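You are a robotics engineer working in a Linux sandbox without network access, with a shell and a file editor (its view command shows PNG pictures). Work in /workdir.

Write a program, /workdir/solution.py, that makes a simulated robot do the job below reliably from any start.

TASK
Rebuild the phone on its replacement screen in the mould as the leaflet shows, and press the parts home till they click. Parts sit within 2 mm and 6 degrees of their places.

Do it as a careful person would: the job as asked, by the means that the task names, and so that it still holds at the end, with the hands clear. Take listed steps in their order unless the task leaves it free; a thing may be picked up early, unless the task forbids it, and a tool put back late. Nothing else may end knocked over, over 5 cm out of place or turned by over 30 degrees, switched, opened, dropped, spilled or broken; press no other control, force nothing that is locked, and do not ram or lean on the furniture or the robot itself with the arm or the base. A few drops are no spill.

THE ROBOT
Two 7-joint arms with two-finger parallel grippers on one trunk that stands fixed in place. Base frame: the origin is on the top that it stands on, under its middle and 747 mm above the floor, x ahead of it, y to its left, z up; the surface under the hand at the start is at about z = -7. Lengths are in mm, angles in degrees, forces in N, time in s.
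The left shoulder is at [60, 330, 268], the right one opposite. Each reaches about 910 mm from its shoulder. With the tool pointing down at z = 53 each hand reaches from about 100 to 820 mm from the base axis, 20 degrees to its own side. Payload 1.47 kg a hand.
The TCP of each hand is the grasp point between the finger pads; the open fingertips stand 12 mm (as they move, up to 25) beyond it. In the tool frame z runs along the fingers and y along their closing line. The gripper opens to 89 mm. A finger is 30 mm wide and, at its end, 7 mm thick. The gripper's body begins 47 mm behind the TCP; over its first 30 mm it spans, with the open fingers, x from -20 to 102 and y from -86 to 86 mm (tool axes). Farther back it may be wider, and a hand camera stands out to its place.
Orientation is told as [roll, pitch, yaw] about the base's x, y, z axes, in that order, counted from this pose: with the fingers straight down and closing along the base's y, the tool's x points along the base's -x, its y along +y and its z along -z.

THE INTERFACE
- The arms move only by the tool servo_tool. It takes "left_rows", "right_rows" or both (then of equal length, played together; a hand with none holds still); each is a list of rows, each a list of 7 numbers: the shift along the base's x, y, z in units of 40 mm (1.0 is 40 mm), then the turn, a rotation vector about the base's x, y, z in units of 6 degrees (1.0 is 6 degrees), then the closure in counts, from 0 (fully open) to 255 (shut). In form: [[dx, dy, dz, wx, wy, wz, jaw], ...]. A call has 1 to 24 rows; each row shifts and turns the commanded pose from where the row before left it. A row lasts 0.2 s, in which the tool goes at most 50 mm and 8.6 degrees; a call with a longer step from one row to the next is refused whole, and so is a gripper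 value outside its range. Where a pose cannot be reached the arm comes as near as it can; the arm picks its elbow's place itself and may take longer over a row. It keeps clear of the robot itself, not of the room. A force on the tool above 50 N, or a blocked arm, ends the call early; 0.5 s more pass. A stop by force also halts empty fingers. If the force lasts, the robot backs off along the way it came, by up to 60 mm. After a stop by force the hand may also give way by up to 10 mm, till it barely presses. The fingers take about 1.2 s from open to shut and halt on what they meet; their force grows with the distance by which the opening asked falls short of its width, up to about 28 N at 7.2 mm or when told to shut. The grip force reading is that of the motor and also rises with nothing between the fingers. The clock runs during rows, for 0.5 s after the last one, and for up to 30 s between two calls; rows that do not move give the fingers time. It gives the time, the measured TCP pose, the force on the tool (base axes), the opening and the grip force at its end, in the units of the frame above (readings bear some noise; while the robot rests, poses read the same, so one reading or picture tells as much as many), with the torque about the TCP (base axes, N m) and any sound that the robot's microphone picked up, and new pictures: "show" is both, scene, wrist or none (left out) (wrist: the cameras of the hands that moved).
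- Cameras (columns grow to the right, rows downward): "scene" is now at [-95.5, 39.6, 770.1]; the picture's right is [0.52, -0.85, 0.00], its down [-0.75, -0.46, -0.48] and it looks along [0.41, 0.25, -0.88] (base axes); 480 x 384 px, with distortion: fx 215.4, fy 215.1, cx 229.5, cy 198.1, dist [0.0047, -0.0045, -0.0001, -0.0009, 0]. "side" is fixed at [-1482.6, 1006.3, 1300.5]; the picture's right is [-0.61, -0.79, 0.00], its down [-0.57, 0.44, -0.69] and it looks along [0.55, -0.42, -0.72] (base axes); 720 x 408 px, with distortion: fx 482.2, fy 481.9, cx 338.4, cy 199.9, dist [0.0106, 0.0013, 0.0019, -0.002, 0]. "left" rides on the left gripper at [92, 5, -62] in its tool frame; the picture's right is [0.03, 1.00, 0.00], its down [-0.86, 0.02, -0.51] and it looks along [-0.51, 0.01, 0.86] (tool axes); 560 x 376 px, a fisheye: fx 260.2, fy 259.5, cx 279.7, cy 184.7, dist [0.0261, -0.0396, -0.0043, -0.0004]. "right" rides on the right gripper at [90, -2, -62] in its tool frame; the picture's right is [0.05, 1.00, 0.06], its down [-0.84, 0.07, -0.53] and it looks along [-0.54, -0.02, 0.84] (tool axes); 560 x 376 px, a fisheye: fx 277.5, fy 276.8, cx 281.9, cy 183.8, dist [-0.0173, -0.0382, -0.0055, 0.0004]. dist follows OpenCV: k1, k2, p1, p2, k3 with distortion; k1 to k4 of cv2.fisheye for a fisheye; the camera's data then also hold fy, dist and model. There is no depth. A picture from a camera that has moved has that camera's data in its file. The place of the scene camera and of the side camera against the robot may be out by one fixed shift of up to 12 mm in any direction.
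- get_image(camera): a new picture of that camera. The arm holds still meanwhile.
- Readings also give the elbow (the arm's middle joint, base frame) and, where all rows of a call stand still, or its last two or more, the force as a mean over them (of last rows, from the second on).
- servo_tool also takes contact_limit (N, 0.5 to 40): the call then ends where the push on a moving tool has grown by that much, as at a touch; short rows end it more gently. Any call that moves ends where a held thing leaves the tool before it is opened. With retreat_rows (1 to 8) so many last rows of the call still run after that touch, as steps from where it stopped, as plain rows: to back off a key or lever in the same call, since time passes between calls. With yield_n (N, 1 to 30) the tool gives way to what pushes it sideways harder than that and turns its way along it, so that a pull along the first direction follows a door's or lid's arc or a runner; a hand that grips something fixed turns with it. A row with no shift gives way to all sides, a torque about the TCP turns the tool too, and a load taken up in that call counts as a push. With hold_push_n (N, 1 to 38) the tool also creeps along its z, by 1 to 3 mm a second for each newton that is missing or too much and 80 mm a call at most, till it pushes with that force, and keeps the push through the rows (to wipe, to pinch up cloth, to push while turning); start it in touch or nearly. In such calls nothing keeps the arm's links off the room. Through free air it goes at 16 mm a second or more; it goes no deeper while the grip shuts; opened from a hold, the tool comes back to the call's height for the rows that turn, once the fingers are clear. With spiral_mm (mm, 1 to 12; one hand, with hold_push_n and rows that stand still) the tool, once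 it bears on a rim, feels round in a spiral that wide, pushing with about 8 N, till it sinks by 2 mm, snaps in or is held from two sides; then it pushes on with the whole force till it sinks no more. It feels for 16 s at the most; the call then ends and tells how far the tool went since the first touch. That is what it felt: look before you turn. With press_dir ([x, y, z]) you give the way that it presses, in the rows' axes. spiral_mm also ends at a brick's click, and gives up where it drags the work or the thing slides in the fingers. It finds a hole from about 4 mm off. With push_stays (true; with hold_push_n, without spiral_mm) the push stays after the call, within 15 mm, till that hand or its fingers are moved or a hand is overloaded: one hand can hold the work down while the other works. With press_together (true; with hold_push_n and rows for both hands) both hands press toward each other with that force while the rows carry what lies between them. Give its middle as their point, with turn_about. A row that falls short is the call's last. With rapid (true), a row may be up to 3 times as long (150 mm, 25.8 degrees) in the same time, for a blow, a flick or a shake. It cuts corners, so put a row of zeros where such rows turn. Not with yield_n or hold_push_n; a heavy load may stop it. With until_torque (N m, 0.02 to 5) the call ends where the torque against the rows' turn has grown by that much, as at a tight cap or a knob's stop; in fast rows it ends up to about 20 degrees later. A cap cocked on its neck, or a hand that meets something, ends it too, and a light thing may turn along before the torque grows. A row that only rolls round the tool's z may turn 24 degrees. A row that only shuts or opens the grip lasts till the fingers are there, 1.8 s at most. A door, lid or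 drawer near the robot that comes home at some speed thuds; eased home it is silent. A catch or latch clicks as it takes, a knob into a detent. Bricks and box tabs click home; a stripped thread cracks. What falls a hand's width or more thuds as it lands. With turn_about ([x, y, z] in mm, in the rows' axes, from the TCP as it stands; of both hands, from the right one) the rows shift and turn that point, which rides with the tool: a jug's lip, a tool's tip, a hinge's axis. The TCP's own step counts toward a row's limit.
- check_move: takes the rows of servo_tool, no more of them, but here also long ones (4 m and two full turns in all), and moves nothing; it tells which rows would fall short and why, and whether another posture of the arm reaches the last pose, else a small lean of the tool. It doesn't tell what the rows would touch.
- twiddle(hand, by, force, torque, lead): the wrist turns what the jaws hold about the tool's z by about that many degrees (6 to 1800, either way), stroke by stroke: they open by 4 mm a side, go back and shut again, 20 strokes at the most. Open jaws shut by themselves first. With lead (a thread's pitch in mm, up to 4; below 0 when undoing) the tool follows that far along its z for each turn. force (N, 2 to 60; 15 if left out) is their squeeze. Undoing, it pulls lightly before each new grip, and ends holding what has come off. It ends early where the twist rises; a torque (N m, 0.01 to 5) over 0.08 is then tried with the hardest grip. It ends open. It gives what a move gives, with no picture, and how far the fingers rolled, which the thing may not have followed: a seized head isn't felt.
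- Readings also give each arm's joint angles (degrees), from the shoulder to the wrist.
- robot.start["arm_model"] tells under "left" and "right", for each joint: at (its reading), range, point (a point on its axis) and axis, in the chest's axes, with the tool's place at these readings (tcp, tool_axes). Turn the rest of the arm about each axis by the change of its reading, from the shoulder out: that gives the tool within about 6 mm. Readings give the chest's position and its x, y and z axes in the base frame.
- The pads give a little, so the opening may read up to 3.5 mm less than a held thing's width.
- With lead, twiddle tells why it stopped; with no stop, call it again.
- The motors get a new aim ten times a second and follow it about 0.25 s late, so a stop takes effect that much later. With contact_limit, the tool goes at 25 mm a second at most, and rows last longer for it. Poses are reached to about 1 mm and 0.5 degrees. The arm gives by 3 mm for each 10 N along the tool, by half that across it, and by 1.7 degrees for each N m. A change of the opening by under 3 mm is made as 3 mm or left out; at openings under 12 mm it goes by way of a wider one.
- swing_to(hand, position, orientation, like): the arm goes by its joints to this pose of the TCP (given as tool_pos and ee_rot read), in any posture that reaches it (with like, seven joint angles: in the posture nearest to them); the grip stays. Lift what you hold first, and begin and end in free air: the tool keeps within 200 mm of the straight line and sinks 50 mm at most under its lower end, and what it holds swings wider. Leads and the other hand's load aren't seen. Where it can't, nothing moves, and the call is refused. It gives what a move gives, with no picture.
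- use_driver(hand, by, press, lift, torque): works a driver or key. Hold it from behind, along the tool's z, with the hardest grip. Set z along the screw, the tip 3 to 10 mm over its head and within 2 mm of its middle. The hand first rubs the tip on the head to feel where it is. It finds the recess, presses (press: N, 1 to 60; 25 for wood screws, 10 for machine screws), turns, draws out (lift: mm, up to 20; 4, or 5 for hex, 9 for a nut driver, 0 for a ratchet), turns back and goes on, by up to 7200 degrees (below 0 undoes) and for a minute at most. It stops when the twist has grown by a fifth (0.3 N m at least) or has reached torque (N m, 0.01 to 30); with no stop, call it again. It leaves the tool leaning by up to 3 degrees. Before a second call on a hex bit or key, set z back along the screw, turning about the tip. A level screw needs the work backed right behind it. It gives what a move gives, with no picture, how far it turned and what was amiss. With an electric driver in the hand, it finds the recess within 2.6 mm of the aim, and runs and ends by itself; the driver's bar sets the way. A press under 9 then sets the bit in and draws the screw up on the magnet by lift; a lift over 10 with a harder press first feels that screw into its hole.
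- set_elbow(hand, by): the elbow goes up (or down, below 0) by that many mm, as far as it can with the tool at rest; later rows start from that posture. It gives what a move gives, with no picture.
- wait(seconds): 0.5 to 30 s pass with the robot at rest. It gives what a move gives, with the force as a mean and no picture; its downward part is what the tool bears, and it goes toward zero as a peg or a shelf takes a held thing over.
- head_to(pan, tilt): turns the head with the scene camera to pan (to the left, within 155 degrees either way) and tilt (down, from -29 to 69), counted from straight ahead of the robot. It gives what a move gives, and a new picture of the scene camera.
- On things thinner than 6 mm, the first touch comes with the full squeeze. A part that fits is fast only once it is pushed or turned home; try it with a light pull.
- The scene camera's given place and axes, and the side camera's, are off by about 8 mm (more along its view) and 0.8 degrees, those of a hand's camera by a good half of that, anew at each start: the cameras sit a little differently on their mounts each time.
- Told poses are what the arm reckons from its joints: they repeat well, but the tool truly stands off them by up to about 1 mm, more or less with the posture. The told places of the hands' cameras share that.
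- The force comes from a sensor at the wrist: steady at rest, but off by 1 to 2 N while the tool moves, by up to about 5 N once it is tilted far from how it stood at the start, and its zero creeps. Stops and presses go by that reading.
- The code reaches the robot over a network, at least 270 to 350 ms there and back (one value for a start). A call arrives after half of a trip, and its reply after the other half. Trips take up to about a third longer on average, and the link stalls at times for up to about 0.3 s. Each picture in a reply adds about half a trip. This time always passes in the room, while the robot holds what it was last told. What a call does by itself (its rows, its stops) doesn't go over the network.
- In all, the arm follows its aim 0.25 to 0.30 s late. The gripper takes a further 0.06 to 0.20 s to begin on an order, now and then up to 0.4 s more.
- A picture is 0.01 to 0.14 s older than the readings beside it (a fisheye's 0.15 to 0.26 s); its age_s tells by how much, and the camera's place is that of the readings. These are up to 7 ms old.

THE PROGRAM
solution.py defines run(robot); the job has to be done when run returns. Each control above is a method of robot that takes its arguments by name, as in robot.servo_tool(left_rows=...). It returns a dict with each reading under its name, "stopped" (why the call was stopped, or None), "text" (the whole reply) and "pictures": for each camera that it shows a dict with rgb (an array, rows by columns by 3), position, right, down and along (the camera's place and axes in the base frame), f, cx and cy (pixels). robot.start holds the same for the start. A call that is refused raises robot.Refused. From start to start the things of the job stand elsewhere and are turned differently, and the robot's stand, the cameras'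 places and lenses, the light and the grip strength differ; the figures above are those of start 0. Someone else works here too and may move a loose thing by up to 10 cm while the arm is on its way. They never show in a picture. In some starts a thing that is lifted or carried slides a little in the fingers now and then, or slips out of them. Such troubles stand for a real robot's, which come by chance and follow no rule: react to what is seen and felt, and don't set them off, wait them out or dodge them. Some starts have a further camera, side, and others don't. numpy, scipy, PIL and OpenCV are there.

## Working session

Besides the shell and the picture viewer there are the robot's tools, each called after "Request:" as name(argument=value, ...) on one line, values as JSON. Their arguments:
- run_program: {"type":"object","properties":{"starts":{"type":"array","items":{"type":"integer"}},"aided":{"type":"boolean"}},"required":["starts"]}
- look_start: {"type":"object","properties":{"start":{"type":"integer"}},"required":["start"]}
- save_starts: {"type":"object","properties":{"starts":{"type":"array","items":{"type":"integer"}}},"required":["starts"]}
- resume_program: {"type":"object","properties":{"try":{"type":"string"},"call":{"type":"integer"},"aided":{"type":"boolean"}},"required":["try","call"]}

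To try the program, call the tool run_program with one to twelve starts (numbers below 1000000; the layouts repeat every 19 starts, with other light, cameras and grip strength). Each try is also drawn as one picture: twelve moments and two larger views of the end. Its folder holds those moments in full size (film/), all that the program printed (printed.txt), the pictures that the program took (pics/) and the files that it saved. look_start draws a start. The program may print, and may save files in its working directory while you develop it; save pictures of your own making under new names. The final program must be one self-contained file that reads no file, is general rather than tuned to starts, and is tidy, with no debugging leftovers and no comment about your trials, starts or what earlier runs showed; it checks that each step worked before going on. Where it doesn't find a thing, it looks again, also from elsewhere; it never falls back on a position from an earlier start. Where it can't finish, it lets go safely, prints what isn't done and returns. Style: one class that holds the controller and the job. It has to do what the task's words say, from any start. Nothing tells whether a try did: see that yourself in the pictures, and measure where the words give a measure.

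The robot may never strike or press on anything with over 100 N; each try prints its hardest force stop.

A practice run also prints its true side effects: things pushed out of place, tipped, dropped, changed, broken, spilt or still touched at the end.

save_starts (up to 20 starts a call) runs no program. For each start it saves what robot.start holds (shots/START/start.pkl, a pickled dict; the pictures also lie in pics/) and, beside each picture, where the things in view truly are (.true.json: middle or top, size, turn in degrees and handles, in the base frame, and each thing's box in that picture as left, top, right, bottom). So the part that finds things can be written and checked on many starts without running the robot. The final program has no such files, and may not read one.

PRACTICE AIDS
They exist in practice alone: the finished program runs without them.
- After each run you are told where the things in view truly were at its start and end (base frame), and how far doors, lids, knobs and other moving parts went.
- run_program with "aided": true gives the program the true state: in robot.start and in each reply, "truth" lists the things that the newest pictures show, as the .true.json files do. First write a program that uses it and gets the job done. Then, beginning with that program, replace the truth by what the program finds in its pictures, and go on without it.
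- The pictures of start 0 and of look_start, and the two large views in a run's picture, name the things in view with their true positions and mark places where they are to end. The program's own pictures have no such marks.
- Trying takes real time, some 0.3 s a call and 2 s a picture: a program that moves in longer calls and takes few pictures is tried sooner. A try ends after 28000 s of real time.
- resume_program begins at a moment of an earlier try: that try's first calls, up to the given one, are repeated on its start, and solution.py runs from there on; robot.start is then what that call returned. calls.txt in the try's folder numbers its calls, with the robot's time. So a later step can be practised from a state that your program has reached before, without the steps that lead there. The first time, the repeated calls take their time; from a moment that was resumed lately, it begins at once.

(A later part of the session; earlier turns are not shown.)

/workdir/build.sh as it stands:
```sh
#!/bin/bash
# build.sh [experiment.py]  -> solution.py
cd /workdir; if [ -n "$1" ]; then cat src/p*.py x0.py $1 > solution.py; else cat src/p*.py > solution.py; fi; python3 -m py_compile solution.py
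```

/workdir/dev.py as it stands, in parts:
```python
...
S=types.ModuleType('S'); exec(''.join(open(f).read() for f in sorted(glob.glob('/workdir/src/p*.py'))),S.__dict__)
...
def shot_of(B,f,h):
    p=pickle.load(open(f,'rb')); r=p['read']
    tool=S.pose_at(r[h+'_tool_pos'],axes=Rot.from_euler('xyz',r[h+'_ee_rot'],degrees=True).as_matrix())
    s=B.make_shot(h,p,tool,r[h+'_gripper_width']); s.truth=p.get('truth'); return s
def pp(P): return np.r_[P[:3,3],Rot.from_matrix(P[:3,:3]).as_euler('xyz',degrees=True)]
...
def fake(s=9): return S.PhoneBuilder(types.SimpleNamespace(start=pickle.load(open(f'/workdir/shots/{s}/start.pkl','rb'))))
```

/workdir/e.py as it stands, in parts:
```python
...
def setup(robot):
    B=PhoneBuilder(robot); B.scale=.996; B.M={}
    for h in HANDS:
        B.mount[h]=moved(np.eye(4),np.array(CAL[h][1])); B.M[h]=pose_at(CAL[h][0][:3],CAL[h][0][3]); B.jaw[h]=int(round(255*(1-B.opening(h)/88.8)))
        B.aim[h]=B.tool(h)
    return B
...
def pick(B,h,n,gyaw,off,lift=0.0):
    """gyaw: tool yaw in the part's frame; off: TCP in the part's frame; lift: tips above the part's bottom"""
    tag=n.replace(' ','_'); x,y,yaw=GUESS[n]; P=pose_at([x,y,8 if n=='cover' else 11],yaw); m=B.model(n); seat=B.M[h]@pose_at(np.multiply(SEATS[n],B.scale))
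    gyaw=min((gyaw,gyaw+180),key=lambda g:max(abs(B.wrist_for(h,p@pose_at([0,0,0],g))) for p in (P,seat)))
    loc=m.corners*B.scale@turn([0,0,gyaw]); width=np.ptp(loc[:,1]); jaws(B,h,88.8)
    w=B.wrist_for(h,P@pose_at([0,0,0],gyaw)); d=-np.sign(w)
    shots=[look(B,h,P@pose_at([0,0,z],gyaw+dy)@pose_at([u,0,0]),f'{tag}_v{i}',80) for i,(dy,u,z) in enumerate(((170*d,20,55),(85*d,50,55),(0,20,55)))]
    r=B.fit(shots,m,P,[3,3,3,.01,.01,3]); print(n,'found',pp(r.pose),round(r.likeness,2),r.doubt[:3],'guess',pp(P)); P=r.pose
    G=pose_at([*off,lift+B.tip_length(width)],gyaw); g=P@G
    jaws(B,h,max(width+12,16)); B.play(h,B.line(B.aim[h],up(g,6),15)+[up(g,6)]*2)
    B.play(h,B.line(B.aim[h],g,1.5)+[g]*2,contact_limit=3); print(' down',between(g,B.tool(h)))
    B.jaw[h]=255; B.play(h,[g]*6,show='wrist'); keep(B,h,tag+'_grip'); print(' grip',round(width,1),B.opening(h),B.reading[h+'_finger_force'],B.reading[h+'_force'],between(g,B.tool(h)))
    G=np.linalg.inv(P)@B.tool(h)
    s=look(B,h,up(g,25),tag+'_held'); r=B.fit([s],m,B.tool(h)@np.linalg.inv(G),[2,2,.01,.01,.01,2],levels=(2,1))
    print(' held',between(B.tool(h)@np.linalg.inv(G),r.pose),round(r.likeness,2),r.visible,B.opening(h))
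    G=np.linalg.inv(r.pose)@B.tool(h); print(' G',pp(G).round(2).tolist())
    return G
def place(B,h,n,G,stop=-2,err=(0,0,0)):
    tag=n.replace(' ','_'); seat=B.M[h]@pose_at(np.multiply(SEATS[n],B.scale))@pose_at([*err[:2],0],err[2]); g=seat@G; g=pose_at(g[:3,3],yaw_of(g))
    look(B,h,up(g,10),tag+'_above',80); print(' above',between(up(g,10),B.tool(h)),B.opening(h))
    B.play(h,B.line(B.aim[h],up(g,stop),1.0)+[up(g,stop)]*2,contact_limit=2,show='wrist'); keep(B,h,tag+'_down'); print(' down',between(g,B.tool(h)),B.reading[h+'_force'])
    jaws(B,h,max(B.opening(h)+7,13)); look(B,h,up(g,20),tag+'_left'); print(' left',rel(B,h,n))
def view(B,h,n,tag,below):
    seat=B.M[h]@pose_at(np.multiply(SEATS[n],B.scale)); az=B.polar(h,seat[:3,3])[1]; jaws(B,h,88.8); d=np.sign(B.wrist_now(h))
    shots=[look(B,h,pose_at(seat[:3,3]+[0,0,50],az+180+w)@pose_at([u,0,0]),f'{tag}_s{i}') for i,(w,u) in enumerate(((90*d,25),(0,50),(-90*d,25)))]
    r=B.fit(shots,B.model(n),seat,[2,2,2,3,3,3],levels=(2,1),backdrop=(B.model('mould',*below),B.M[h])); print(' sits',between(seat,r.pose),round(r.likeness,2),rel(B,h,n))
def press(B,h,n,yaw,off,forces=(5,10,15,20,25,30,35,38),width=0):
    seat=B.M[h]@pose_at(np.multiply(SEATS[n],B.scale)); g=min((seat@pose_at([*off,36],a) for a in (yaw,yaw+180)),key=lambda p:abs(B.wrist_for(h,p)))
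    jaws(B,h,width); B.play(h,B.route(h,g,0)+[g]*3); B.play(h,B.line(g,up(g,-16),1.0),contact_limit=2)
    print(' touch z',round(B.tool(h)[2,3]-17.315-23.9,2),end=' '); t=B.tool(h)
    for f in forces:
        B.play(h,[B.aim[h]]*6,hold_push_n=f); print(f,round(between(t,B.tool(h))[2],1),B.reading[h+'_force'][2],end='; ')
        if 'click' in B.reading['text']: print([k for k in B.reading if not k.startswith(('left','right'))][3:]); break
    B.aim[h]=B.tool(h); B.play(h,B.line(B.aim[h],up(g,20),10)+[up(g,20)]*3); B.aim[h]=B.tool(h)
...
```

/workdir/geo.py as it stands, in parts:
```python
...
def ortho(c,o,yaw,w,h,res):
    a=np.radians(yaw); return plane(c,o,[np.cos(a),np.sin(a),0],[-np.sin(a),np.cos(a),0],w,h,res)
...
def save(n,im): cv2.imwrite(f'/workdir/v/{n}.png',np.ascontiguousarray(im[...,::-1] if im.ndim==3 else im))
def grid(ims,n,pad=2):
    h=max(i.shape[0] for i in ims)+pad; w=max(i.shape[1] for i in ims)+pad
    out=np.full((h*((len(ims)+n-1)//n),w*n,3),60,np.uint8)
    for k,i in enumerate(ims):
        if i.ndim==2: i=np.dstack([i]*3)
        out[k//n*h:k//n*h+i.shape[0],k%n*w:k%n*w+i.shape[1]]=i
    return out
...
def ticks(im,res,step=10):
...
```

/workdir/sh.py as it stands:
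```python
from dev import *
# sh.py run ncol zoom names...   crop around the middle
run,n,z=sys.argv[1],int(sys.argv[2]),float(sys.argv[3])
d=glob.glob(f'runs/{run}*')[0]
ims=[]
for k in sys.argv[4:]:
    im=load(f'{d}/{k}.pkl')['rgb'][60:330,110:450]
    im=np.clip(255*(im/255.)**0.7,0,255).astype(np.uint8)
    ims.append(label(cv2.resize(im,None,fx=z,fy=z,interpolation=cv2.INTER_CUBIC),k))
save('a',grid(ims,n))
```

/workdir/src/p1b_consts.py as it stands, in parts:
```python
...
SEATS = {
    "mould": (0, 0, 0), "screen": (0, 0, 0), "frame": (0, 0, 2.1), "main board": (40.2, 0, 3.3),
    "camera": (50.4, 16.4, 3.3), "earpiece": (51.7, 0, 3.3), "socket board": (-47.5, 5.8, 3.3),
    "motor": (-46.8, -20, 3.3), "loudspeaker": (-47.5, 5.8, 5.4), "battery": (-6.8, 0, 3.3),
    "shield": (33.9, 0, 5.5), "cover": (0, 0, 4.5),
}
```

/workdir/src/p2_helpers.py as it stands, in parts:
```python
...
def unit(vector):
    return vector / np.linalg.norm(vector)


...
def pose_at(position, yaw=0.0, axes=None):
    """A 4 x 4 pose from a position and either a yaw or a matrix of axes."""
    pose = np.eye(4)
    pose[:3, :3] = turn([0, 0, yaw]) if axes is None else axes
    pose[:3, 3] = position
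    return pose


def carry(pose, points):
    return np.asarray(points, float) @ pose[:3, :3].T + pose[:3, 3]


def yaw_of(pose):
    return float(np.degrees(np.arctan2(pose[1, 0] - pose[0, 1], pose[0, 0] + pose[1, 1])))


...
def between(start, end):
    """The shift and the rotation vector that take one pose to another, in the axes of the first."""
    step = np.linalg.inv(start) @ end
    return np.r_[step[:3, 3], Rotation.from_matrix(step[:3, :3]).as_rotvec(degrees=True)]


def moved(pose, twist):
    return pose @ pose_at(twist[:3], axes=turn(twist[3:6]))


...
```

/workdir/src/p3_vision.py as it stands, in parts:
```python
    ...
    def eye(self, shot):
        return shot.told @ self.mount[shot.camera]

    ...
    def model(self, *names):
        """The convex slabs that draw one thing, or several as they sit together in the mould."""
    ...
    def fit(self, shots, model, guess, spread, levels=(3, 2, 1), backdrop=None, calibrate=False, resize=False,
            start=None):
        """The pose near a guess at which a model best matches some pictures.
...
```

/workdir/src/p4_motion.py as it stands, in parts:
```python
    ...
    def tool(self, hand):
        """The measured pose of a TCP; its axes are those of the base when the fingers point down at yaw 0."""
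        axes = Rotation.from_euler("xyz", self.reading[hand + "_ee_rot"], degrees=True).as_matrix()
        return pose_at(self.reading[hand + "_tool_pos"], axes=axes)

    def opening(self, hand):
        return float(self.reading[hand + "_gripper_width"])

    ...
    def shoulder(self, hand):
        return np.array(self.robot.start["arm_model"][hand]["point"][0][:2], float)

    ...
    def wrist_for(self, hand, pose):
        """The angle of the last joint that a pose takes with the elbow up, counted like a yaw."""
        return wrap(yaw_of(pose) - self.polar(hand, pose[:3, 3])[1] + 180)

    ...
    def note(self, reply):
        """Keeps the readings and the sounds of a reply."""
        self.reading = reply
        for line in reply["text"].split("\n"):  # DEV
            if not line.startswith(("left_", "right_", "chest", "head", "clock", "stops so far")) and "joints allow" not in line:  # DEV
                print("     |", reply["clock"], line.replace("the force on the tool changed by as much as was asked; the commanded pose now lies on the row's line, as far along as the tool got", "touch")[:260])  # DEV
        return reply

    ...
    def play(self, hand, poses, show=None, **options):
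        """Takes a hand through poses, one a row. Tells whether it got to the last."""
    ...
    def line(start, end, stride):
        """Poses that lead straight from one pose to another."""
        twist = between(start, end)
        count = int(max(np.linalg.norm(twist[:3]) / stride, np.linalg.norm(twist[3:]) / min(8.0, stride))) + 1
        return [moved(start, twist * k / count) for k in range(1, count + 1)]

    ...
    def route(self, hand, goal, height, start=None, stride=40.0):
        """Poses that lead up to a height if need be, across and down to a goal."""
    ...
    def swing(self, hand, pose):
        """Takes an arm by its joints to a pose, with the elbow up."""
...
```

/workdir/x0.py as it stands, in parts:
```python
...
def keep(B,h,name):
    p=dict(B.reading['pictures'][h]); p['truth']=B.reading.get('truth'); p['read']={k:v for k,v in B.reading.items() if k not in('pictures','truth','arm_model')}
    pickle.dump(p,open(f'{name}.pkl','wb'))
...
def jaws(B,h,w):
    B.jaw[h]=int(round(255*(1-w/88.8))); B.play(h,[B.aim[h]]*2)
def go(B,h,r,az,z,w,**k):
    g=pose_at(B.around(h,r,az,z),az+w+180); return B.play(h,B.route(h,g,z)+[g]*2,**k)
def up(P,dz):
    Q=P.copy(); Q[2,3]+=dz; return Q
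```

View /workdir/v/a.png

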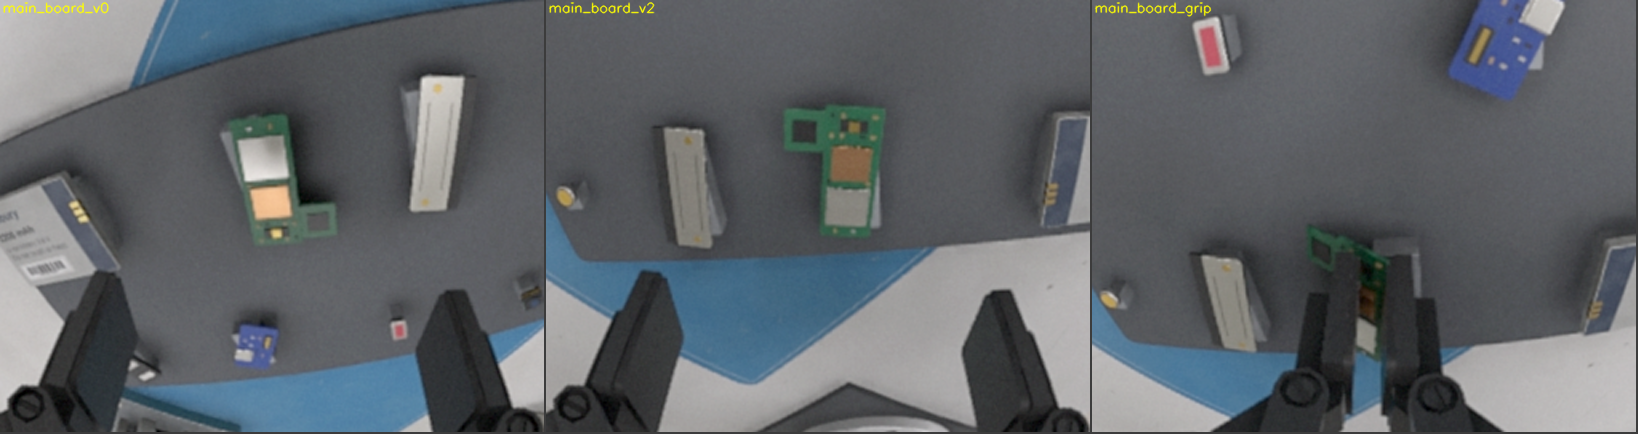

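Request:
resume_program(try="015_start2", call=64, aided=true)

```text
start 2: the program ran to its end; ended at 262 s after 18 calls; force stops 1, the hardest at 50 N; side effects: none; picture: runs/016_start2/film.png
truly, at the start (base frame, mm): replacement screen middle [301.0, -339.0, 12.0], turned -173.0 degrees; small earpiece middle [330.0, 107.0, 13.0], turned 45.0 degrees; coin motor middle [325.0, 224.0, 13.0], turned 41.0 degrees; middle frame middle [308.0, -434.0, 12.0], turned -173.0 degrees; green main board middle [247.0, 149.0, 12.0], turned 36.0 degrees; square camera middle [380.0, 153.0, 14.0], turned -117.0 degrees; blue socket board middle [280.0, 60.0, 12.0], turned 19.0 degrees; black loudspeaker middle [229.0, 6.0, 13.0], turned 71.0 degrees; flat battery middle [170.0, 77.0, 14.0], turned 47.0 degrees; steel shield middle [284.0, 188.0, 12.0], turned 33.0 degrees; blue rear cover middle [317.0, -525.0, 9.0], turned -176.0 degrees; battery carton middle [583.0, 223.0, 90.0], turned -98.0 degrees; battery carton middle [584.0, 232.0, 52.0], turned -104.0 degrees; shell rest middle [307.0, -429.0, 3.0], turned 95.0 degrees; battery carton middle [583.0, 223.0, 15.0], turned -97.0 degrees; leaflet middle [599.0, -155.0, 123.0], turned -90.0 degrees
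truly, at the end (base frame, mm): replacement screen middle [277.0, -143.0, 18.0], turned -89.0 degrees; small earpiece middle [330.0, 107.0, 13.0], turned 45.0 degrees; coin motor middle [325.0, 224.0, 13.0], turned 41.0 degrees; middle frame middle [277.0, -143.0, 21.0], turned -89.0 degrees; green main board middle [247.0, 149.0, 12.0], turned 36.0 degrees; square camera middle [380.0, 153.0, 14.0], turned -117.0 degrees; blue socket board middle [280.0, 60.0, 12.0], turned 19.0 degrees; black loudspeaker middle [229.0, 6.0, 13.0], turned 71.0 degrees; flat battery middle [170.0, 77.0, 14.0], turned 47.0 degrees; steel shield middle [284.0, 188.0, 12.0], turned 33.0 degrees; blue rear cover middle [317.0, -525.0, 9.0], turned -176.0 degrees; component rest middle [271.0, 113.0, 4.0], turned 45.0 degrees; shell rest middle [307.0, -429.0, 3.0], turned 95.0 degrees; battery carton middle [583.0, 223.0, 90.0], turned -98.0 degrees; leaflet middle [599.0, -155.0, 123.0], turned -90.0 degrees; battery carton middle [584.0, 232.0, 52.0], turned -104.0 degrees
 above [ 0.22 -0.07  0.61 -0.1   0.1  -0.14] 56.8
     | 221.7 stopped in row 12 (right hand): touch
 down [-0.08  0.34  1.21 -0.1   0.1  -0.14] [0.5, 0.3, 0.3]
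 left ([-0.9, -0.1, 4.7], 0, 0, [3.7, 6.7])
     | 233.0 stopped in row 13 (right hand): touch
 touch z 5.18 10 -0.4 11.5; 15 -0.5 14.8; 20 -0.7 20.4; 25 -0.8 25.0;      | 243.4 heard: snap
30 -1.7 29.3; 35 -1.7 34.2;  sits [-0.2   0.3   0.09  0.31 -0.12  0.16] 0.83 ([-0.9, 0.9, 3.7], 0, 0, [2.7, 5.7])
```

```bash
cd /workdir && sed -i "s/if 'click' in B.reading/if 'heard' in B.reading/; s/forces=(5,10,15,20,25,30,35,38)/forces=(4,7,10,14,18,22,26,30,35)/" x1.py && cat > e8.py <<'E'
def run(robot):
    B=setup(robot); h='right'; jaws(B,h,0)
    for n,x,y,a in (('post',45,38,0),('rim',-7,33,0),('wall',23,0,90),('ring',-49,-13,90),('floor',-6,0,0),('plate',0,44,0)):
        g=min((B.M[h]@pose_at([x,y,36],a+k) for k in (0,180)),key=lambda p:abs(B.wrist_for(h,p)))
        B.play(h,B.route(h,g,55)+[g]*2); B.play(h,B.line(g,up(g,-28),1.25),contact_limit=2); print(n,round(B.tool(h)[2,3]-17.315-23.9,2))
    go(B,h,320,-20,200,0); h='left'
    go(B,h,320,-30,300,0); B.swing(h,B.aim[h]); done=('screen','frame')
    for n,a,off,lift,pa,po in (('main board',0,(-10,0),-1,90,(-6,0)),('camera',0,(0,0),2.5,0,(-8,0))):
        G=pick(B,h,n,a,off,lift); place(B,h,n,G); view(B,h,n,n[:4],done)
        press(B,h,n,pa,po); view(B,h,n,n[:4]+'2',done); done+=(n,)
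E
cat x1.py e8.py > e.py; ./build.sh e.py; sed -i 's/and "joints allow" not in line:/and "joints allow" not in line and "as much as was asked" not in line:/' src/p4_motion.py; ./build.sh e.py
```

```text
(no output)
```

Request:
resume_program(try="016_start2", call=82, aided=true)

```text
start 2: the program ran to its end; ended at 515 s after 87 calls; force stops 0; side effects: none; picture: runs/017_start2/film.png
truly, at the start (base frame, mm): replacement screen middle [301.0, -339.0, 12.0], turned -173.0 degrees; small earpiece middle [330.0, 107.0, 13.0], turned 45.0 degrees; coin motor middle [325.0, 224.0, 13.0], turned 41.0 degrees; middle frame middle [308.0, -434.0, 12.0], turned -173.0 degrees; green main board middle [247.0, 149.0, 12.0], turned 36.0 degrees; square camera middle [380.0, 153.0, 14.0], turned -117.0 degrees; blue socket board middle [280.0, 60.0, 12.0], turned 19.0 degrees; black loudspeaker middle [229.0, 6.0, 13.0], turned 71.0 degrees; flat battery middle [170.0, 77.0, 14.0], turned 47.0 degrees; steel shield middle [284.0, 188.0, 12.0], turned 33.0 degrees; blue rear cover middle [317.0, -525.0, 9.0], turned -176.0 degrees; battery carton middle [583.0, 223.0, 90.0], turned -98.0 degrees; battery carton middle [584.0, 232.0, 52.0], turned -104.0 degrees; shell rest middle [307.0, -429.0, 3.0], turned 95.0 degrees; battery carton middle [583.0, 223.0, 15.0], turned -97.0 degrees; leaflet middle [599.0, -155.0, 123.0], turned -90.0 degrees
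truly, at the end (base frame, mm): replacement screen middle [277.0, -144.0, 18.0], turned -89.0 degrees; small earpiece middle [330.0, 107.0, 13.0], turned 45.0 degrees; middle frame middle [277.0, -144.0, 21.0], turned -89.0 degrees; green main board middle [277.0, -184.0, 22.0], turned -89.0 degrees; square camera middle [388.0, 151.0, 5.0], turned -103.0 degrees; blue socket board middle [280.0, 60.0, 12.0], turned 19.0 degrees; black loudspeaker middle [229.0, 6.0, 13.0], turned 71.0 degrees; flat battery middle [170.0, 77.0, 14.0], turned 47.0 degrees; steel shield middle [284.0, 188.0, 12.0], turned 33.0 degrees; blue rear cover middle [317.0, -525.0, 9.0], turned -176.0 degrees; shell rest middle [307.0, -429.0, 3.0], turned 95.0 degrees; component rest middle [271.0, 113.0, 4.0], turned 45.0 degrees; leaflet middle [599.0, -155.0, 123.0], turned -90.0 degrees
post 7.89
rim 5.99
wall 5.58
ring 6.08
floor 3.89
plate -11.42
main board found [247.98 148.86  10.77  -0.    -0.    35.98] 0.8 [0.11 0.11 0.2 ] guess [247. 149.  11.   0.   0.  36.]
 down [ 0.03  0.57 -0.04 -0.   -0.2  -0.18]
 grip 50.8 51.3 27.1 [0.4, 0.0, 0.5] [ 0.03  0.57  0.16 -0.   -0.2  -0.28]
 held [-0.65 -1.3  -0.   -0.   -0.   -0.86] 0.78 0.9447500705718994 51.3
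 G [-9.39, 0.59, 21.63, -0.0, -0.2, -179.43]
 above [-0.02  0.24 -0.03 -0.3   0.2   0.04] 51.3
 down [-0.42  0.25  5.47 -0.3   0.2   0.04] [0.1, -0.1, 0.4]
 left ([39.0, -0.1, 5.7], 0, 0, [4.7, 6.7])
 sits [-0.71 -0.27  1.33 -0.41 -0.02 -0.07] 0.72 ([39.0, -0.1, 5.7], 0, 0, [4.7, 6.7])
 touch z 7.89 4 -0.2 3.8; 7 -0.2 7.5; 10 -0.3 9.1; 14 -0.5 12.6; 18 -0.6 18.5; 22 -0.7 20.8; 26 -0.8 24.9; 30 -0.8 28.5; 35 -1.0 34.6;  sits [-0.05  0.07  1.25  0.03 -1.63  1.38] 0.74 ([40.0, -0.1, 5.7], 1, 0, [4.7, 6.7])
camera found [ 380.17  152.74   10.55    0.     -0.   -116.66] 0.66 [0.2  0.2  0.42] guess [ 380.  153.   11.    0.    0. -117.]
 down [ 1.01 -1.21 -0.44  0.2   0.1   0.06]
     | 440.2 stopped in row 2 (left hand): the held thing left the tool; the commanded pose is now the measured one
 grip 10.7 0.0 21.8 [0.1, -0.2, 0.2] [ 1.05 -0.63 -0.84  0.2   0.1   0.06]
 held [ 0.  0.  0.  0. -0. -0.] 0.0 0.0 0.0
 G [-1.05, 0.63, 26.55, 0.2, 0.1, -179.94]
 above [ 0.22  0.9  -0.15  0.2  -0.2  -0.05] 0.0
 down [-0.19  0.21  2.15  0.2  -0.2  -0.05] [0.0, 0.3, 0.9]
 left ([-293.9, 114.3, -12.3], -14, 0, [-15.3, -10.3])
 sits [ 0.33  1.42 -1.74  0.86 -1.   -0.27] 0.16 ([-293.9, 114.3, -12.3], -14, 0, [-15.3, -10.3])
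 touch z 7.78 4 -0.2 3.5; 7 -0.5 6.7; 10 -1.0 10.2; 14 -1.2 13.9; 18 -1.3 17.9; 22 -1.4 21.6; 26 -1.5 25.6; 30 -1.5 29.3; 35 -1.6 35.1;      | 500.1 heard: snap
 sits [ 0.15  1.49 -2.    0.58 -1.18  0.08] 0.16 ([-293.9, 114.3, -12.3], -14, 0, [-15.3, -10.3])
```

```bash
cd /workdir && tail -22 runs/017_start2/calls.txt | awk '{printf "%s %s; ",$1,$2}'; python3 sh.py 017 3 1.6 main_board_down main_s1 main2_s1 camera_v2 camera_grip came2_s1
```

```text
148 453.7; 149 456.1; 150 459.6; 151 464.1; 152 468.5; 153 471.5; 154 476.2; 155 479.3; 156 481.4; 157 483.5; 158 485.6; 159 487.6; 160 489.7; 161 491.8; 162 493.8; 163 495.9; 164 498.0; 165 500.1; 166 502.5; 167 506.0; 168 510.5; 169 514.9; 
```

View /workdir/v/a.png

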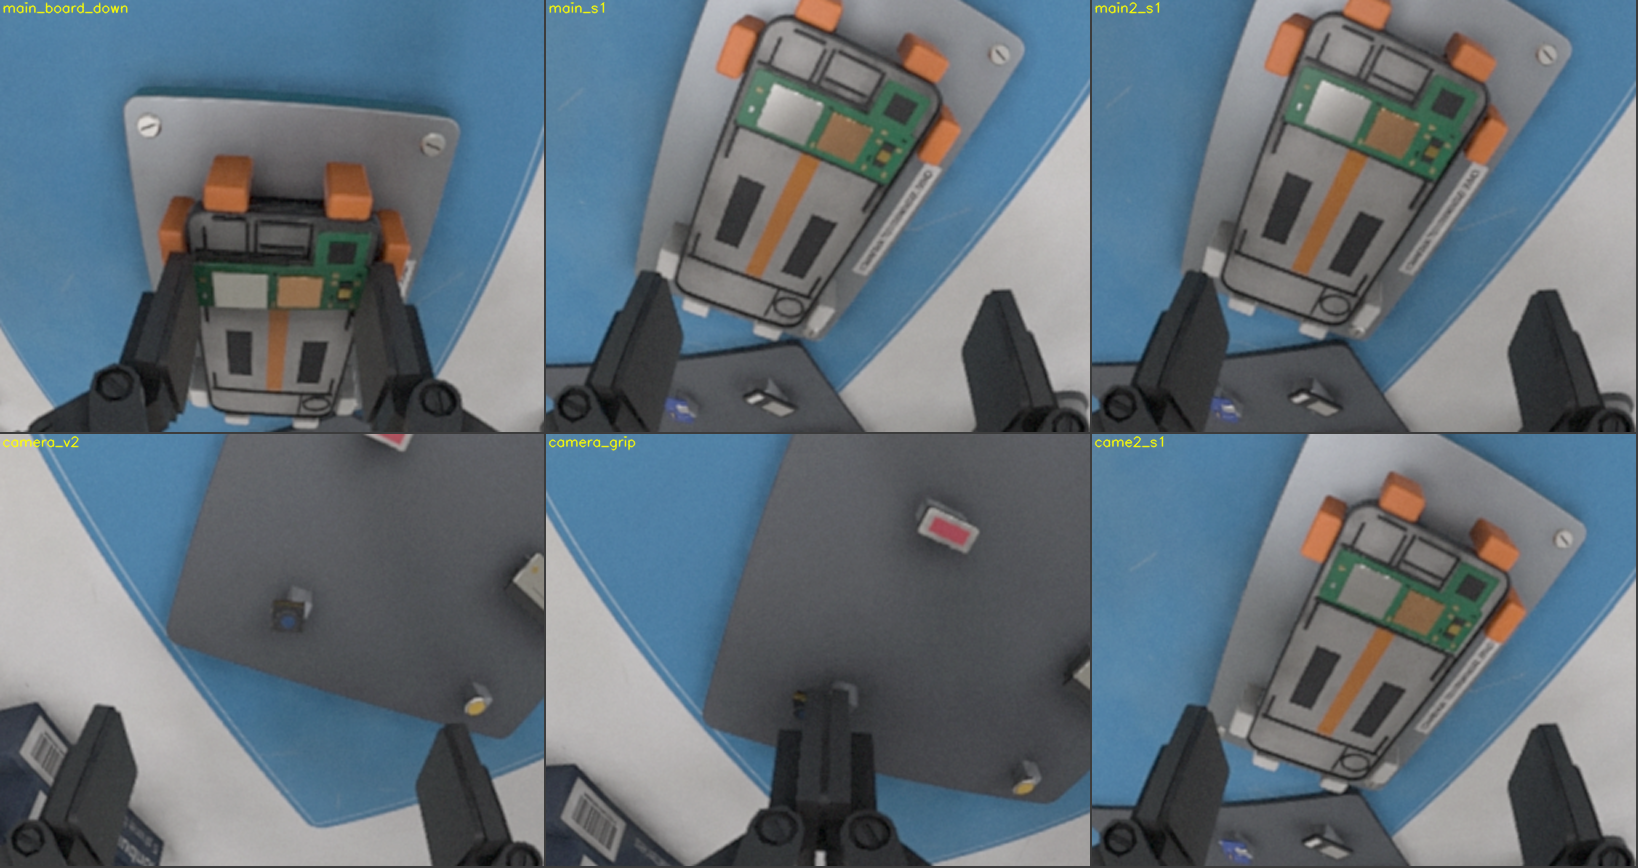

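```bash
cd /workdir && sed -n '105,140p' runs/017_start2/calls.txt | awk '{printf "%s %s; ",$1,$2}'; cat > e8.py <<'E'
def run(robot):
    B=setup(robot); h='left'; n='main board'; done=('screen','frame')
    view(B,h,n,'m',done); jaws(B,h,0)
    def touch(x,y,a):
        g=min((B.M[h]@pose_at([x,y,36],a+k) for k in (0,180)),key=lambda p:abs(B.wrist_for(h,p)))
        B.play(h,B.route(h,g,55)+[g]*2); B.play(h,B.line(g,up(g,-28),1.25),contact_limit=2); print('touch',x,y,round(B.tool(h)[2,3]-17.315-23.9,2),B.reading[h+'_force'])
    touch(-6,0,0); touch(34,0,90); t=B.tool(h)
    r=unit(t[:2,3]-B.shoulder(h))
    for k in range(9):
        F=np.array(B.reading[h+'_force']); g=B.aim[h].copy(); g[:3,3]+=[*(F[:2]*0.15),-1.7]
        B.play(h,[g]*4); F=np.array(B.reading[h+'_force'])
        print(k,(g[:3,3]-t[:3,3]).round(1),(B.tool(h)[:3,3]-t[:3,3]).round(1),'F r,t,z',round(F[:2]@r,1),round(np.cross(r,F[:2]),1),F[2],B.reading[h+'_ft_torque'])
        if 'heard' in B.reading['text'] or F[2]>38: break
    print({k:v for k,v in B.reading.items() if 'hear' in k or 'sound' in k})
    B.play(h,B.line(B.aim[h],up(t,25),5)); view(B,h,n,'m2',done)
E
cat x1.py e8.py > e.py; ./build.sh e.py
```

```text
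105 334.6; 106 336.9; 107 339.6; 108 341.6; 109 347.5; 110 348.8; 111 351.2; 112 352.9; 113 354.8; 114 356.8; 115 360.5; 116 365.0; 117 369.4; 118 372.4; 119 374.5; 120 377.2; 121 379.3; 122 381.4; 123 383.5; 124 385.5; 125 387.6; 126 389.7; 127 391.8; 128 393.8; 129 395.9; 130 398.0; 131 400.7; 132 402.9; 133 407.4; 134 411.9; 135 413.6; 136 419.3; 137 422.5; 138 427.4; 139 432.3; 140 434.8; 
```

Request:
resume_program(try="017_start2", call=114, aided=true)

```text
start 2: the program crashed; ended at 390 s after 10 calls; force stops 0; side effects: rb board is still touched; picture: runs/018_start2/film.png
truly, at the start (base frame, mm): replacement screen middle [301.0, -339.0, 12.0], turned -173.0 degrees; small earpiece middle [330.0, 107.0, 13.0], turned 45.0 degrees; coin motor middle [325.0, 224.0, 13.0], turned 41.0 degrees; middle frame middle [308.0, -434.0, 12.0], turned -173.0 degrees; green main board middle [247.0, 149.0, 12.0], turned 36.0 degrees; square camera middle [380.0, 153.0, 14.0], turned -117.0 degrees; blue socket board middle [280.0, 60.0, 12.0], turned 19.0 degrees; black loudspeaker middle [229.0, 6.0, 13.0], turned 71.0 degrees; flat battery middle [170.0, 77.0, 14.0], turned 47.0 degrees; steel shield middle [284.0, 188.0, 12.0], turned 33.0 degrees; blue rear cover middle [317.0, -525.0, 9.0], turned -176.0 degrees; battery carton middle [583.0, 223.0, 90.0], turned -98.0 degrees; battery carton middle [584.0, 232.0, 52.0], turned -104.0 degrees; shell rest middle [307.0, -429.0, 3.0], turned 95.0 degrees; battery carton middle [583.0, 223.0, 15.0], turned -97.0 degrees; leaflet middle [599.0, -155.0, 123.0], turned -90.0 degrees
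truly, at the end (base frame, mm): replacement screen middle [277.0, -144.0, 18.0], turned -89.0 degrees; small earpiece middle [330.0, 107.0, 13.0], turned 45.0 degrees; middle frame middle [277.0, -144.0, 21.0], turned -89.0 degrees; green main board middle [277.0, -184.0, 23.0], turned -89.0 degrees; square camera middle [380.0, 153.0, 14.0], turned -117.0 degrees; blue socket board middle [280.0, 60.0, 12.0], turned 19.0 degrees; black loudspeaker middle [229.0, 6.0, 13.0], turned 71.0 degrees; flat battery middle [170.0, 77.0, 14.0], turned 47.0 degrees; steel shield middle [284.0, 188.0, 12.0], turned 33.0 degrees; blue rear cover middle [317.0, -525.0, 9.0], turned -176.0 degrees; shell rest middle [307.0, -429.0, 3.0], turned 95.0 degrees; component rest middle [271.0, 113.0, 4.0], turned 45.0 degrees; leaflet middle [599.0, -155.0, 123.0], turned -90.0 degrees
 sits [ 0.23  0.08  1.18  0.19 -1.04  0.12] 0.76 ([40.0, -0.1, 5.7], 0, 0, [4.7, 6.7])
touch -6 0 4.28 [0.1, 0.3, 0.8]
touch 34 0 7.68 [0.1, 0.1, 1.0]
Traceback (most recent call last):
  File "solution.py", line 694, in run
    print(k,(g[:3,3]-t[:3,3]).round(1),(B.tool(h)[:3,3]-t[:3,3]).round(1),'F r,t,z',round(F[:2]@r,1),round(np.cross(r,F[:2]),1),F[2],B.reading[h+'_ft_torque'])
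                                                                                                     ~~~~~^^^^^^^^^^^^^^^^^^^^^
TypeError: type numpy.ndarray doesn't define __round__ method
```

```bash
cd /workdir && sed -i 's/round(np.cross(r,F\[:2\]),1)/round(r[0]*F[1]-r[1]*F[0],1)/; s/touch(-6,0,0); //' e8.py && cat x1.py e8.py > e.py; ./build.sh e.py
```

```text
(no output)
```

Request:
resume_program(try="017_start2", call=114, aided=true)

```text
start 2: the program ran to its end; ended at 410 s after 21 calls; force stops 0; side effects: none; picture: runs/019_start2/film.png
truly, at the start (base frame, mm): replacement screen middle [301.0, -339.0, 12.0], turned -173.0 degrees; small earpiece middle [330.0, 107.0, 13.0], turned 45.0 degrees; coin motor middle [325.0, 224.0, 13.0], turned 41.0 degrees; middle frame middle [308.0, -434.0, 12.0], turned -173.0 degrees; green main board middle [247.0, 149.0, 12.0], turned 36.0 degrees; square camera middle [380.0, 153.0, 14.0], turned -117.0 degrees; blue socket board middle [280.0, 60.0, 12.0], turned 19.0 degrees; black loudspeaker middle [229.0, 6.0, 13.0], turned 71.0 degrees; flat battery middle [170.0, 77.0, 14.0], turned 47.0 degrees; steel shield middle [284.0, 188.0, 12.0], turned 33.0 degrees; blue rear cover middle [317.0, -525.0, 9.0], turned -176.0 degrees; battery carton middle [583.0, 223.0, 90.0], turned -98.0 degrees; battery carton middle [584.0, 232.0, 52.0], turned -104.0 degrees; shell rest middle [307.0, -429.0, 3.0], turned 95.0 degrees; battery carton middle [583.0, 223.0, 15.0], turned -97.0 degrees; leaflet middle [599.0, -155.0, 123.0], turned -90.0 degrees
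truly, at the end (base frame, mm): replacement screen middle [277.0, -144.0, 18.0], turned -89.0 degrees; small earpiece middle [330.0, 107.0, 13.0], turned 45.0 degrees; coin motor middle [325.0, 224.0, 13.0], turned 41.0 degrees; middle frame middle [277.0, -144.0, 21.0], turned -89.0 degrees; green main board middle [277.0, -184.0, 23.0], turned -89.0 degrees; square camera middle [380.0, 153.0, 14.0], turned -117.0 degrees; blue socket board middle [280.0, 60.0, 12.0], turned 19.0 degrees; black loudspeaker middle [229.0, 6.0, 13.0], turned 71.0 degrees; flat battery middle [170.0, 77.0, 14.0], turned 47.0 degrees; steel shield middle [284.0, 188.0, 12.0], turned 33.0 degrees; blue rear cover middle [317.0, -525.0, 9.0], turned -176.0 degrees; shell rest middle [307.0, -429.0, 3.0], turned 95.0 degrees; leaflet middle [599.0, -155.0, 123.0], turned -90.0 degrees; component rest middle [271.0, 113.0, 4.0], turned 45.0 degrees
 sits [ 0.27  0.09  1.22  0.25 -1.14  0.09] 0.75 ([40.0, -0.1, 5.7], 0, 0, [4.7, 6.7])
touch 34 0 7.99 [0.1, 0.1, 0.9]
0 [ 0.   0.  -1.7] [ 0.1 -0.2 -0.2] F r,t,z 0.0 -0.2 3.4 [-0.01, 0.01, 0.01]
1 [-0.   0.  -3.4] [ 0.4 -0.3 -0.3] F r,t,z -1.2 -0.2 5.5 [0.01, 0.03, 0.0]
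2 [-0.1  0.2 -5.1] [ 0.3 -0.4 -0.4] F r,t,z -2.4 0.5 8.7 [0.02, 0.03, 0.0]
3 [-0.2  0.5 -6.8] [ 0.3 -0.5 -0.4] F r,t,z -3.4 0.6 10.9 [0.08, 0.04, 0.01]
4 [-0.3  1.  -8.5] [ 0.3 -0.3 -0.9] F r,t,z -4.0 -0.0 13.9 [0.09, 0.05, 0.01]
5 [ -0.5   1.6 -10.2] [ 0.3 -0.3 -0.9] F r,t,z -5.0 1.0 17.3 [0.13, 0.08, 0.0]
6 [ -0.7   2.3 -11.9] [ 0.3 -0.3 -1. ] F r,t,z -4.3 0.2 18.1 [0.12, 0.06, 0.0]
7 [ -0.9   2.9 -13.6] [ 0.3 -0.2 -1. ] F r,t,z -4.6 -0.3 21.1 [0.1, 0.11, 0.01]
8 [ -1.2   3.5 -15.3] [ 0.2 -0.1 -1.1] F r,t,z -4.3 0.6 22.3 [0.11, 0.13, -0.01]
{}
 sits [-0.05  0.21  0.97  0.68 -1.64  0.59] 0.74 ([40.0, -0.1, 5.7], 0, 0, [4.7, 6.7])
```

```bash
cd /workdir && cat > d2.py <<'E'
from dev import *
CAL={'left':([276.737, -144.034, 17.315,-89.413],[0.244, -0.573, -1.718, 0.186, 0.555, 0.525]),'right':([276.133, -143.883, 17.315,-88.95],[2.131, -3.56, 4.135, -0.145, 0.099, 0.088])}
B=fake(2); B.scale=.996; M={}
for h in S.HANDS: B.mount[h]=S.moved(np.eye(4),np.array(CAL[h][1])); M[h]=S.pose_at(CAL[h][0][:3],CAL[h][0][3])
E
cat > t3.py <<'E'
from d2 import *
h='left'; ims=[]
for run,t in (('017','main'),('017','main2'),('017','came'),('017','came2'),('019','m'),('019','m2')):
    sh=[shot_of(B,f'runs/{run}_start2/{t}_s{i}.pkl',h) for i in range(3)]
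    seat=M[h]@S.pose_at(np.multiply(S.SEATS['main board'],B.scale)); fs=M[h]@S.pose_at([0,0,2.1])
    f=B.fit(sh,B.model('frame'),fs,[2,2,2,3,3,3],levels=(2,1),backdrop=(B.model('mould','screen'),M[h]))
    r=B.fit(sh,B.model('main board'),seat,[2,2,2,3,3,3],levels=(2,1),backdrop=(B.model('frame'),f.pose))
    print(t,S.between(fs,f.pose),pp(np.linalg.inv(f.pose)@r.pose))
    if t in('main2','came2'):
        for s in sh: ims.append(ticks(ortho(dict(s.lens,position=B.eye(s)[:3,3],right=B.eye(s)[:3,0],down=B.eye(s)[:3,1],along=B.eye(s)[:3,2]),S.carry(f.pose,[40,0,2.3]),S.yaw_of(f.pose),60,66,0.125),.125))
save('a',(255*(grid(ims,3)/255)**.7).astype(np.uint8))
E
python3 t3.py
```

```text
main [-0.42  0.11 -0.23  0.14  0.11 -0.03] [39.83 -0.34  3.   -0.51 -1.38 -0.01]
main2 [ 0.07  0.29 -0.24  0.13  0.15  0.16] [39.87 -0.36  2.83 -0.35 -1.93  1.2 ]
came [ 0.14  0.4  -0.23  0.29  0.08  0.13] [39.98 -0.18  3.02 -1.25 -1.39  1.43]
came2 [ 0.08  0.47 -0.12  0.12  0.02  0.12] [40.1  -0.04  1.65 -0.67 -1.69  0.31]
m [ 0.06  0.35 -0.19  0.09  0.21  0.22] [40.19 -0.44  2.74 -0.29 -1.23 -0.12]
m2 [ 0.1   0.38 -0.28  0.16  0.16  0.15] [39.84 -0.31  2.65 -0.38 -1.62  0.55]
```

View /workdir/v/a.png

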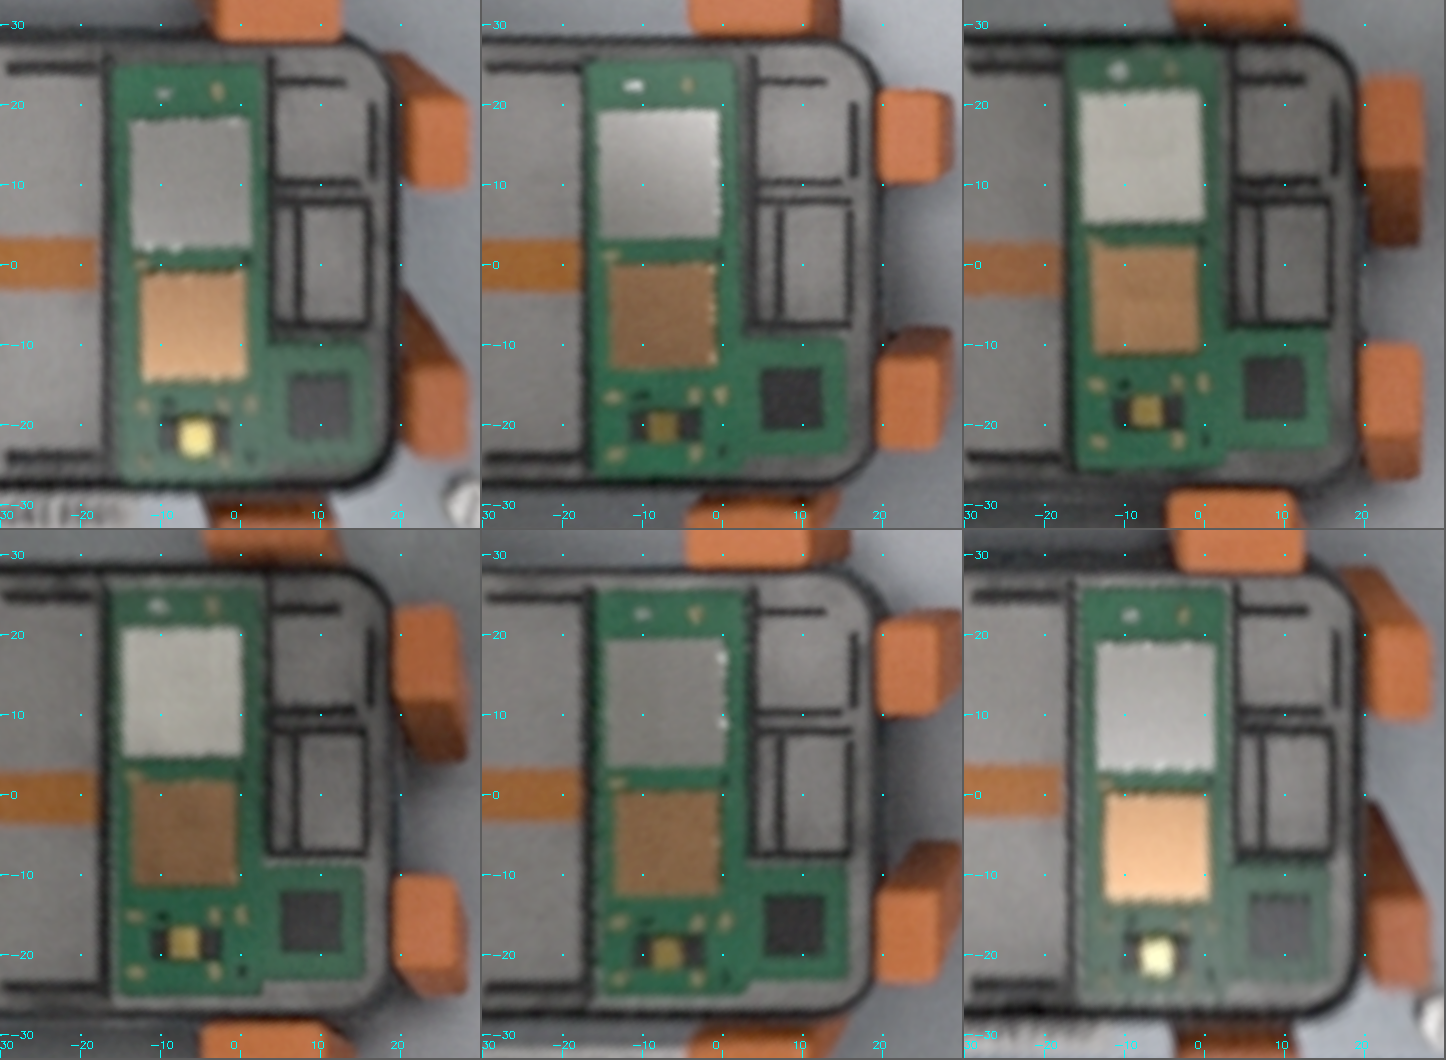

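```bash
cd /workdir && python3 - <<'E'
s=open('/workdir/x1.py').read()
i=s.index('def press(')
s=s[:i]+'''def press(B,h,n,yaw,off,top=42):
    seat=B.M[h]@pose_at(np.multiply(SEATS[n],B.scale)); g=min((seat@pose_at([*off,36],a) for a in (yaw,yaw+180)),key=lambda p:abs(B.wrist_for(h,p)))
    jaws(B,h,0); B.play(h,B.route(h,g,0)+[g]*3); B.play(h,B.line(g,up(g,-16),1.0),contact_limit=2)
    print(' touch z',round(B.tool(h)[2,3]-17.315-24.6,2),end=' '); t=B.tool(h); r=unit(t[:2,3]-B.shoulder(h))
    for k in range(20):
        F=np.array(B.reading[h+'_force']); g=B.aim[h].copy(); g[:3,3]+=[*(F[:2]*0.15-r*0.6),-2]
        B.play(h,[g]*2); F=np.array(B.reading[h+'_force'])
        print('%.0f/%.0f %.1f;'%(F[2],F[:2]@r,B.tool(h)[2,3]-t[2,3]),end=' ')
        if 'heard' in B.reading['text'] or F[2]>top: break
    print({k:v for k,v in B.reading.items() if 'hear' in k or 'sound' in k})
    B.play(h,B.line(B.aim[h],t,5)+B.line(t,up(t,25),10))
'''
s=s.replace("    B.play(h,B.line(B.aim[h],g,1.5)+[g]*2,contact_limit=3); print(' down',between(g,B.tool(h)))","    B.aim[h]=B.tool(h); B.play(h,B.line(B.aim[h],g,1.5)+[g]*4,contact_limit=3,show='wrist'); keep(B,h,tag+'_pre'); print(' down',between(g,B.tool(h)))")
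s=s.replace("    G=np.linalg.inv(P)@B.tool(h)\n","    G=np.linalg.inv(P)@B.tool(h); assert B.opening(h)>width-4\n")
s=s.replace("B.opening(h))\n    B.play(h,B.line(B.aim[h],up(g,stop)","B.opening(h)); assert not B.reading['stopped']\n    B.play(h,B.line(B.aim[h],up(g,stop)")
s=s.replace("f'{tag}_v{i}',80)","f'{tag}_v{i}',70)").replace("tag+'_above',80)","tag+'_above',60)")
open('/workdir/x1.py','w').write(s)
E
cat > e8.py <<'E'
def run(robot):
    B=setup(robot); h='left'; n='main board'; done=('screen','frame')
    press(B,h,n,90,(-6,0)); view(B,h,n,'m2',done); done+=(n,)
    for n,a,off,lift,pa,po in (('camera',0,(0,0),0.6,0,(-8,0)),):
        G=pick(B,h,n,a,off,lift); place(B,h,n,G); view(B,h,n,n[:4],done)
        press(B,h,n,pa,po); view(B,h,n,n[:4]+'2',done); done+=(n,)
E
cat x1.py e8.py > e.py; ./build.sh e.py
```

```text
(no output)
```

Request:
resume_program(try="017_start2", call=114, aided=true)

```text
start 2: the program ran to its end; ended at 483 s after 46 calls; force stops 0; side effects: none; picture: runs/020_start2/film.png
truly, at the start (base frame, mm): replacement screen middle [301.0, -339.0, 12.0], turned -173.0 degrees; small earpiece middle [330.0, 107.0, 13.0], turned 45.0 degrees; coin motor middle [325.0, 224.0, 13.0], turned 41.0 degrees; middle frame middle [308.0, -434.0, 12.0], turned -173.0 degrees; green main board middle [247.0, 149.0, 12.0], turned 36.0 degrees; square camera middle [380.0, 153.0, 14.0], turned -117.0 degrees; blue socket board middle [280.0, 60.0, 12.0], turned 19.0 degrees; black loudspeaker middle [229.0, 6.0, 13.0], turned 71.0 degrees; flat battery middle [170.0, 77.0, 14.0], turned 47.0 degrees; steel shield middle [284.0, 188.0, 12.0], turned 33.0 degrees; blue rear cover middle [317.0, -525.0, 9.0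], turned -176.0 degrees; battery carton middle [583.0, 223.0, 90.0], turned -98.0 degrees; battery carton middle [584.0, 232.0, 52.0], turned -104.0 degrees; shell rest middle [307.0, -429.0, 3.0], turned 95.0 degrees; battery carton middle [583.0, 223.0, 15.0], turned -97.0 degrees; leaflet middle [599.0, -155.0, 123.0], turned -90.0 degrees
truly, at the end (base frame, mm): replacement screen middle [276.0, -144.0, 18.0], turned -89.0 degrees; small earpiece middle [330.0, 107.0, 13.0], turned 45.0 degrees; middle frame middle [276.0, -144.0, 21.0], turned -89.0 degrees; green main board middle [277.0, -184.0, 22.0], turned -89.0 degrees; square camera middle [293.0, -194.0, 23.0], turned -91.0 degrees; blue socket board middle [280.0, 60.0, 12.0], turned 19.0 degrees; black loudspeaker middle [229.0, 6.0, 13.0], turned 71.0 degrees; flat battery middle [170.0, 77.0, 14.0], turned 47.0 degrees; steel shield middle [285.0, 188.0, 12.0], turned 33.0 degrees; blue rear cover middle [317.0, -525.0, 9.0], turned -176.0 degrees; shell rest middle [307.0, -429.0, 3.0], turned 95.0 degrees; component rest middle [271.0, 113.0, 4.0], turned 45.0 degrees; leaflet middle [599.0, -155.0, 123.0], turned -90.0 degrees
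 touch z 7.08 3/-0 -0.2; 6/-1 -0.3; 9/-1 -0.4; 11/-0 -0.5; 14/-1 -0.5; 16/-0 -0.6; 20/-3 -0.7; 23/-3 -0.8;      | 378.0 heard: snap
24/-3 -1.7; {'heard': 'snap'}
 sits [ 0.14  0.46  0.1  -0.08 -1.15 -0.14] 0.8 ([40.0, -0.1, 4.7], 0, 0, [3.7, 5.7])
camera found [ 380.05  152.63   10.78    0.     -0.   -117.36] 0.61 [0.21 0.19 0.39] guess [ 380.  153.   11.    0.    0. -117.]
 down [-0.14 -0.02 -0.17 -0.2  -0.    0.06]
 grip 10.7 10.8 27.8 [0.2, 0.1, 0.5] [-0.23 -0.06  0.23  0.1   0.    0.06]
 held [-0.14 -0.1  -0.    0.   -0.    0.11] 0.53 0.758664608001709 10.8
 G [0.37, 0.17, 25.72, 0.1, -0.0, 179.95]
 above [-0.27 -0.54  0.28 -0.   -0.2  -0.24] 10.8
 down [-0.37  0.06  2.28 -0.   -0.2  -0.24] [0.5, 0.1, 0.6]
 left ([50.1, 15.8, 7.7], -2, 0, [4.7, 9.7])
 sits [ 0.25  0.    1.49  0.56  0.72 -0.27] 0.59 ([50.1, 15.8, 7.7], -2, 0, [4.7, 9.7])
 touch z 9.79 3/1 -0.2; 6/0 -0.4;      | 465.5 heard: snap
8/-2 -1.5; {'heard': 'snap'}
 sits [ 0.12  0.5   0.06  0.84 -0.8   0.25] 0.68 ([50.1, 15.8, 5.7], -2, 0, [3.7, 8.7])
```

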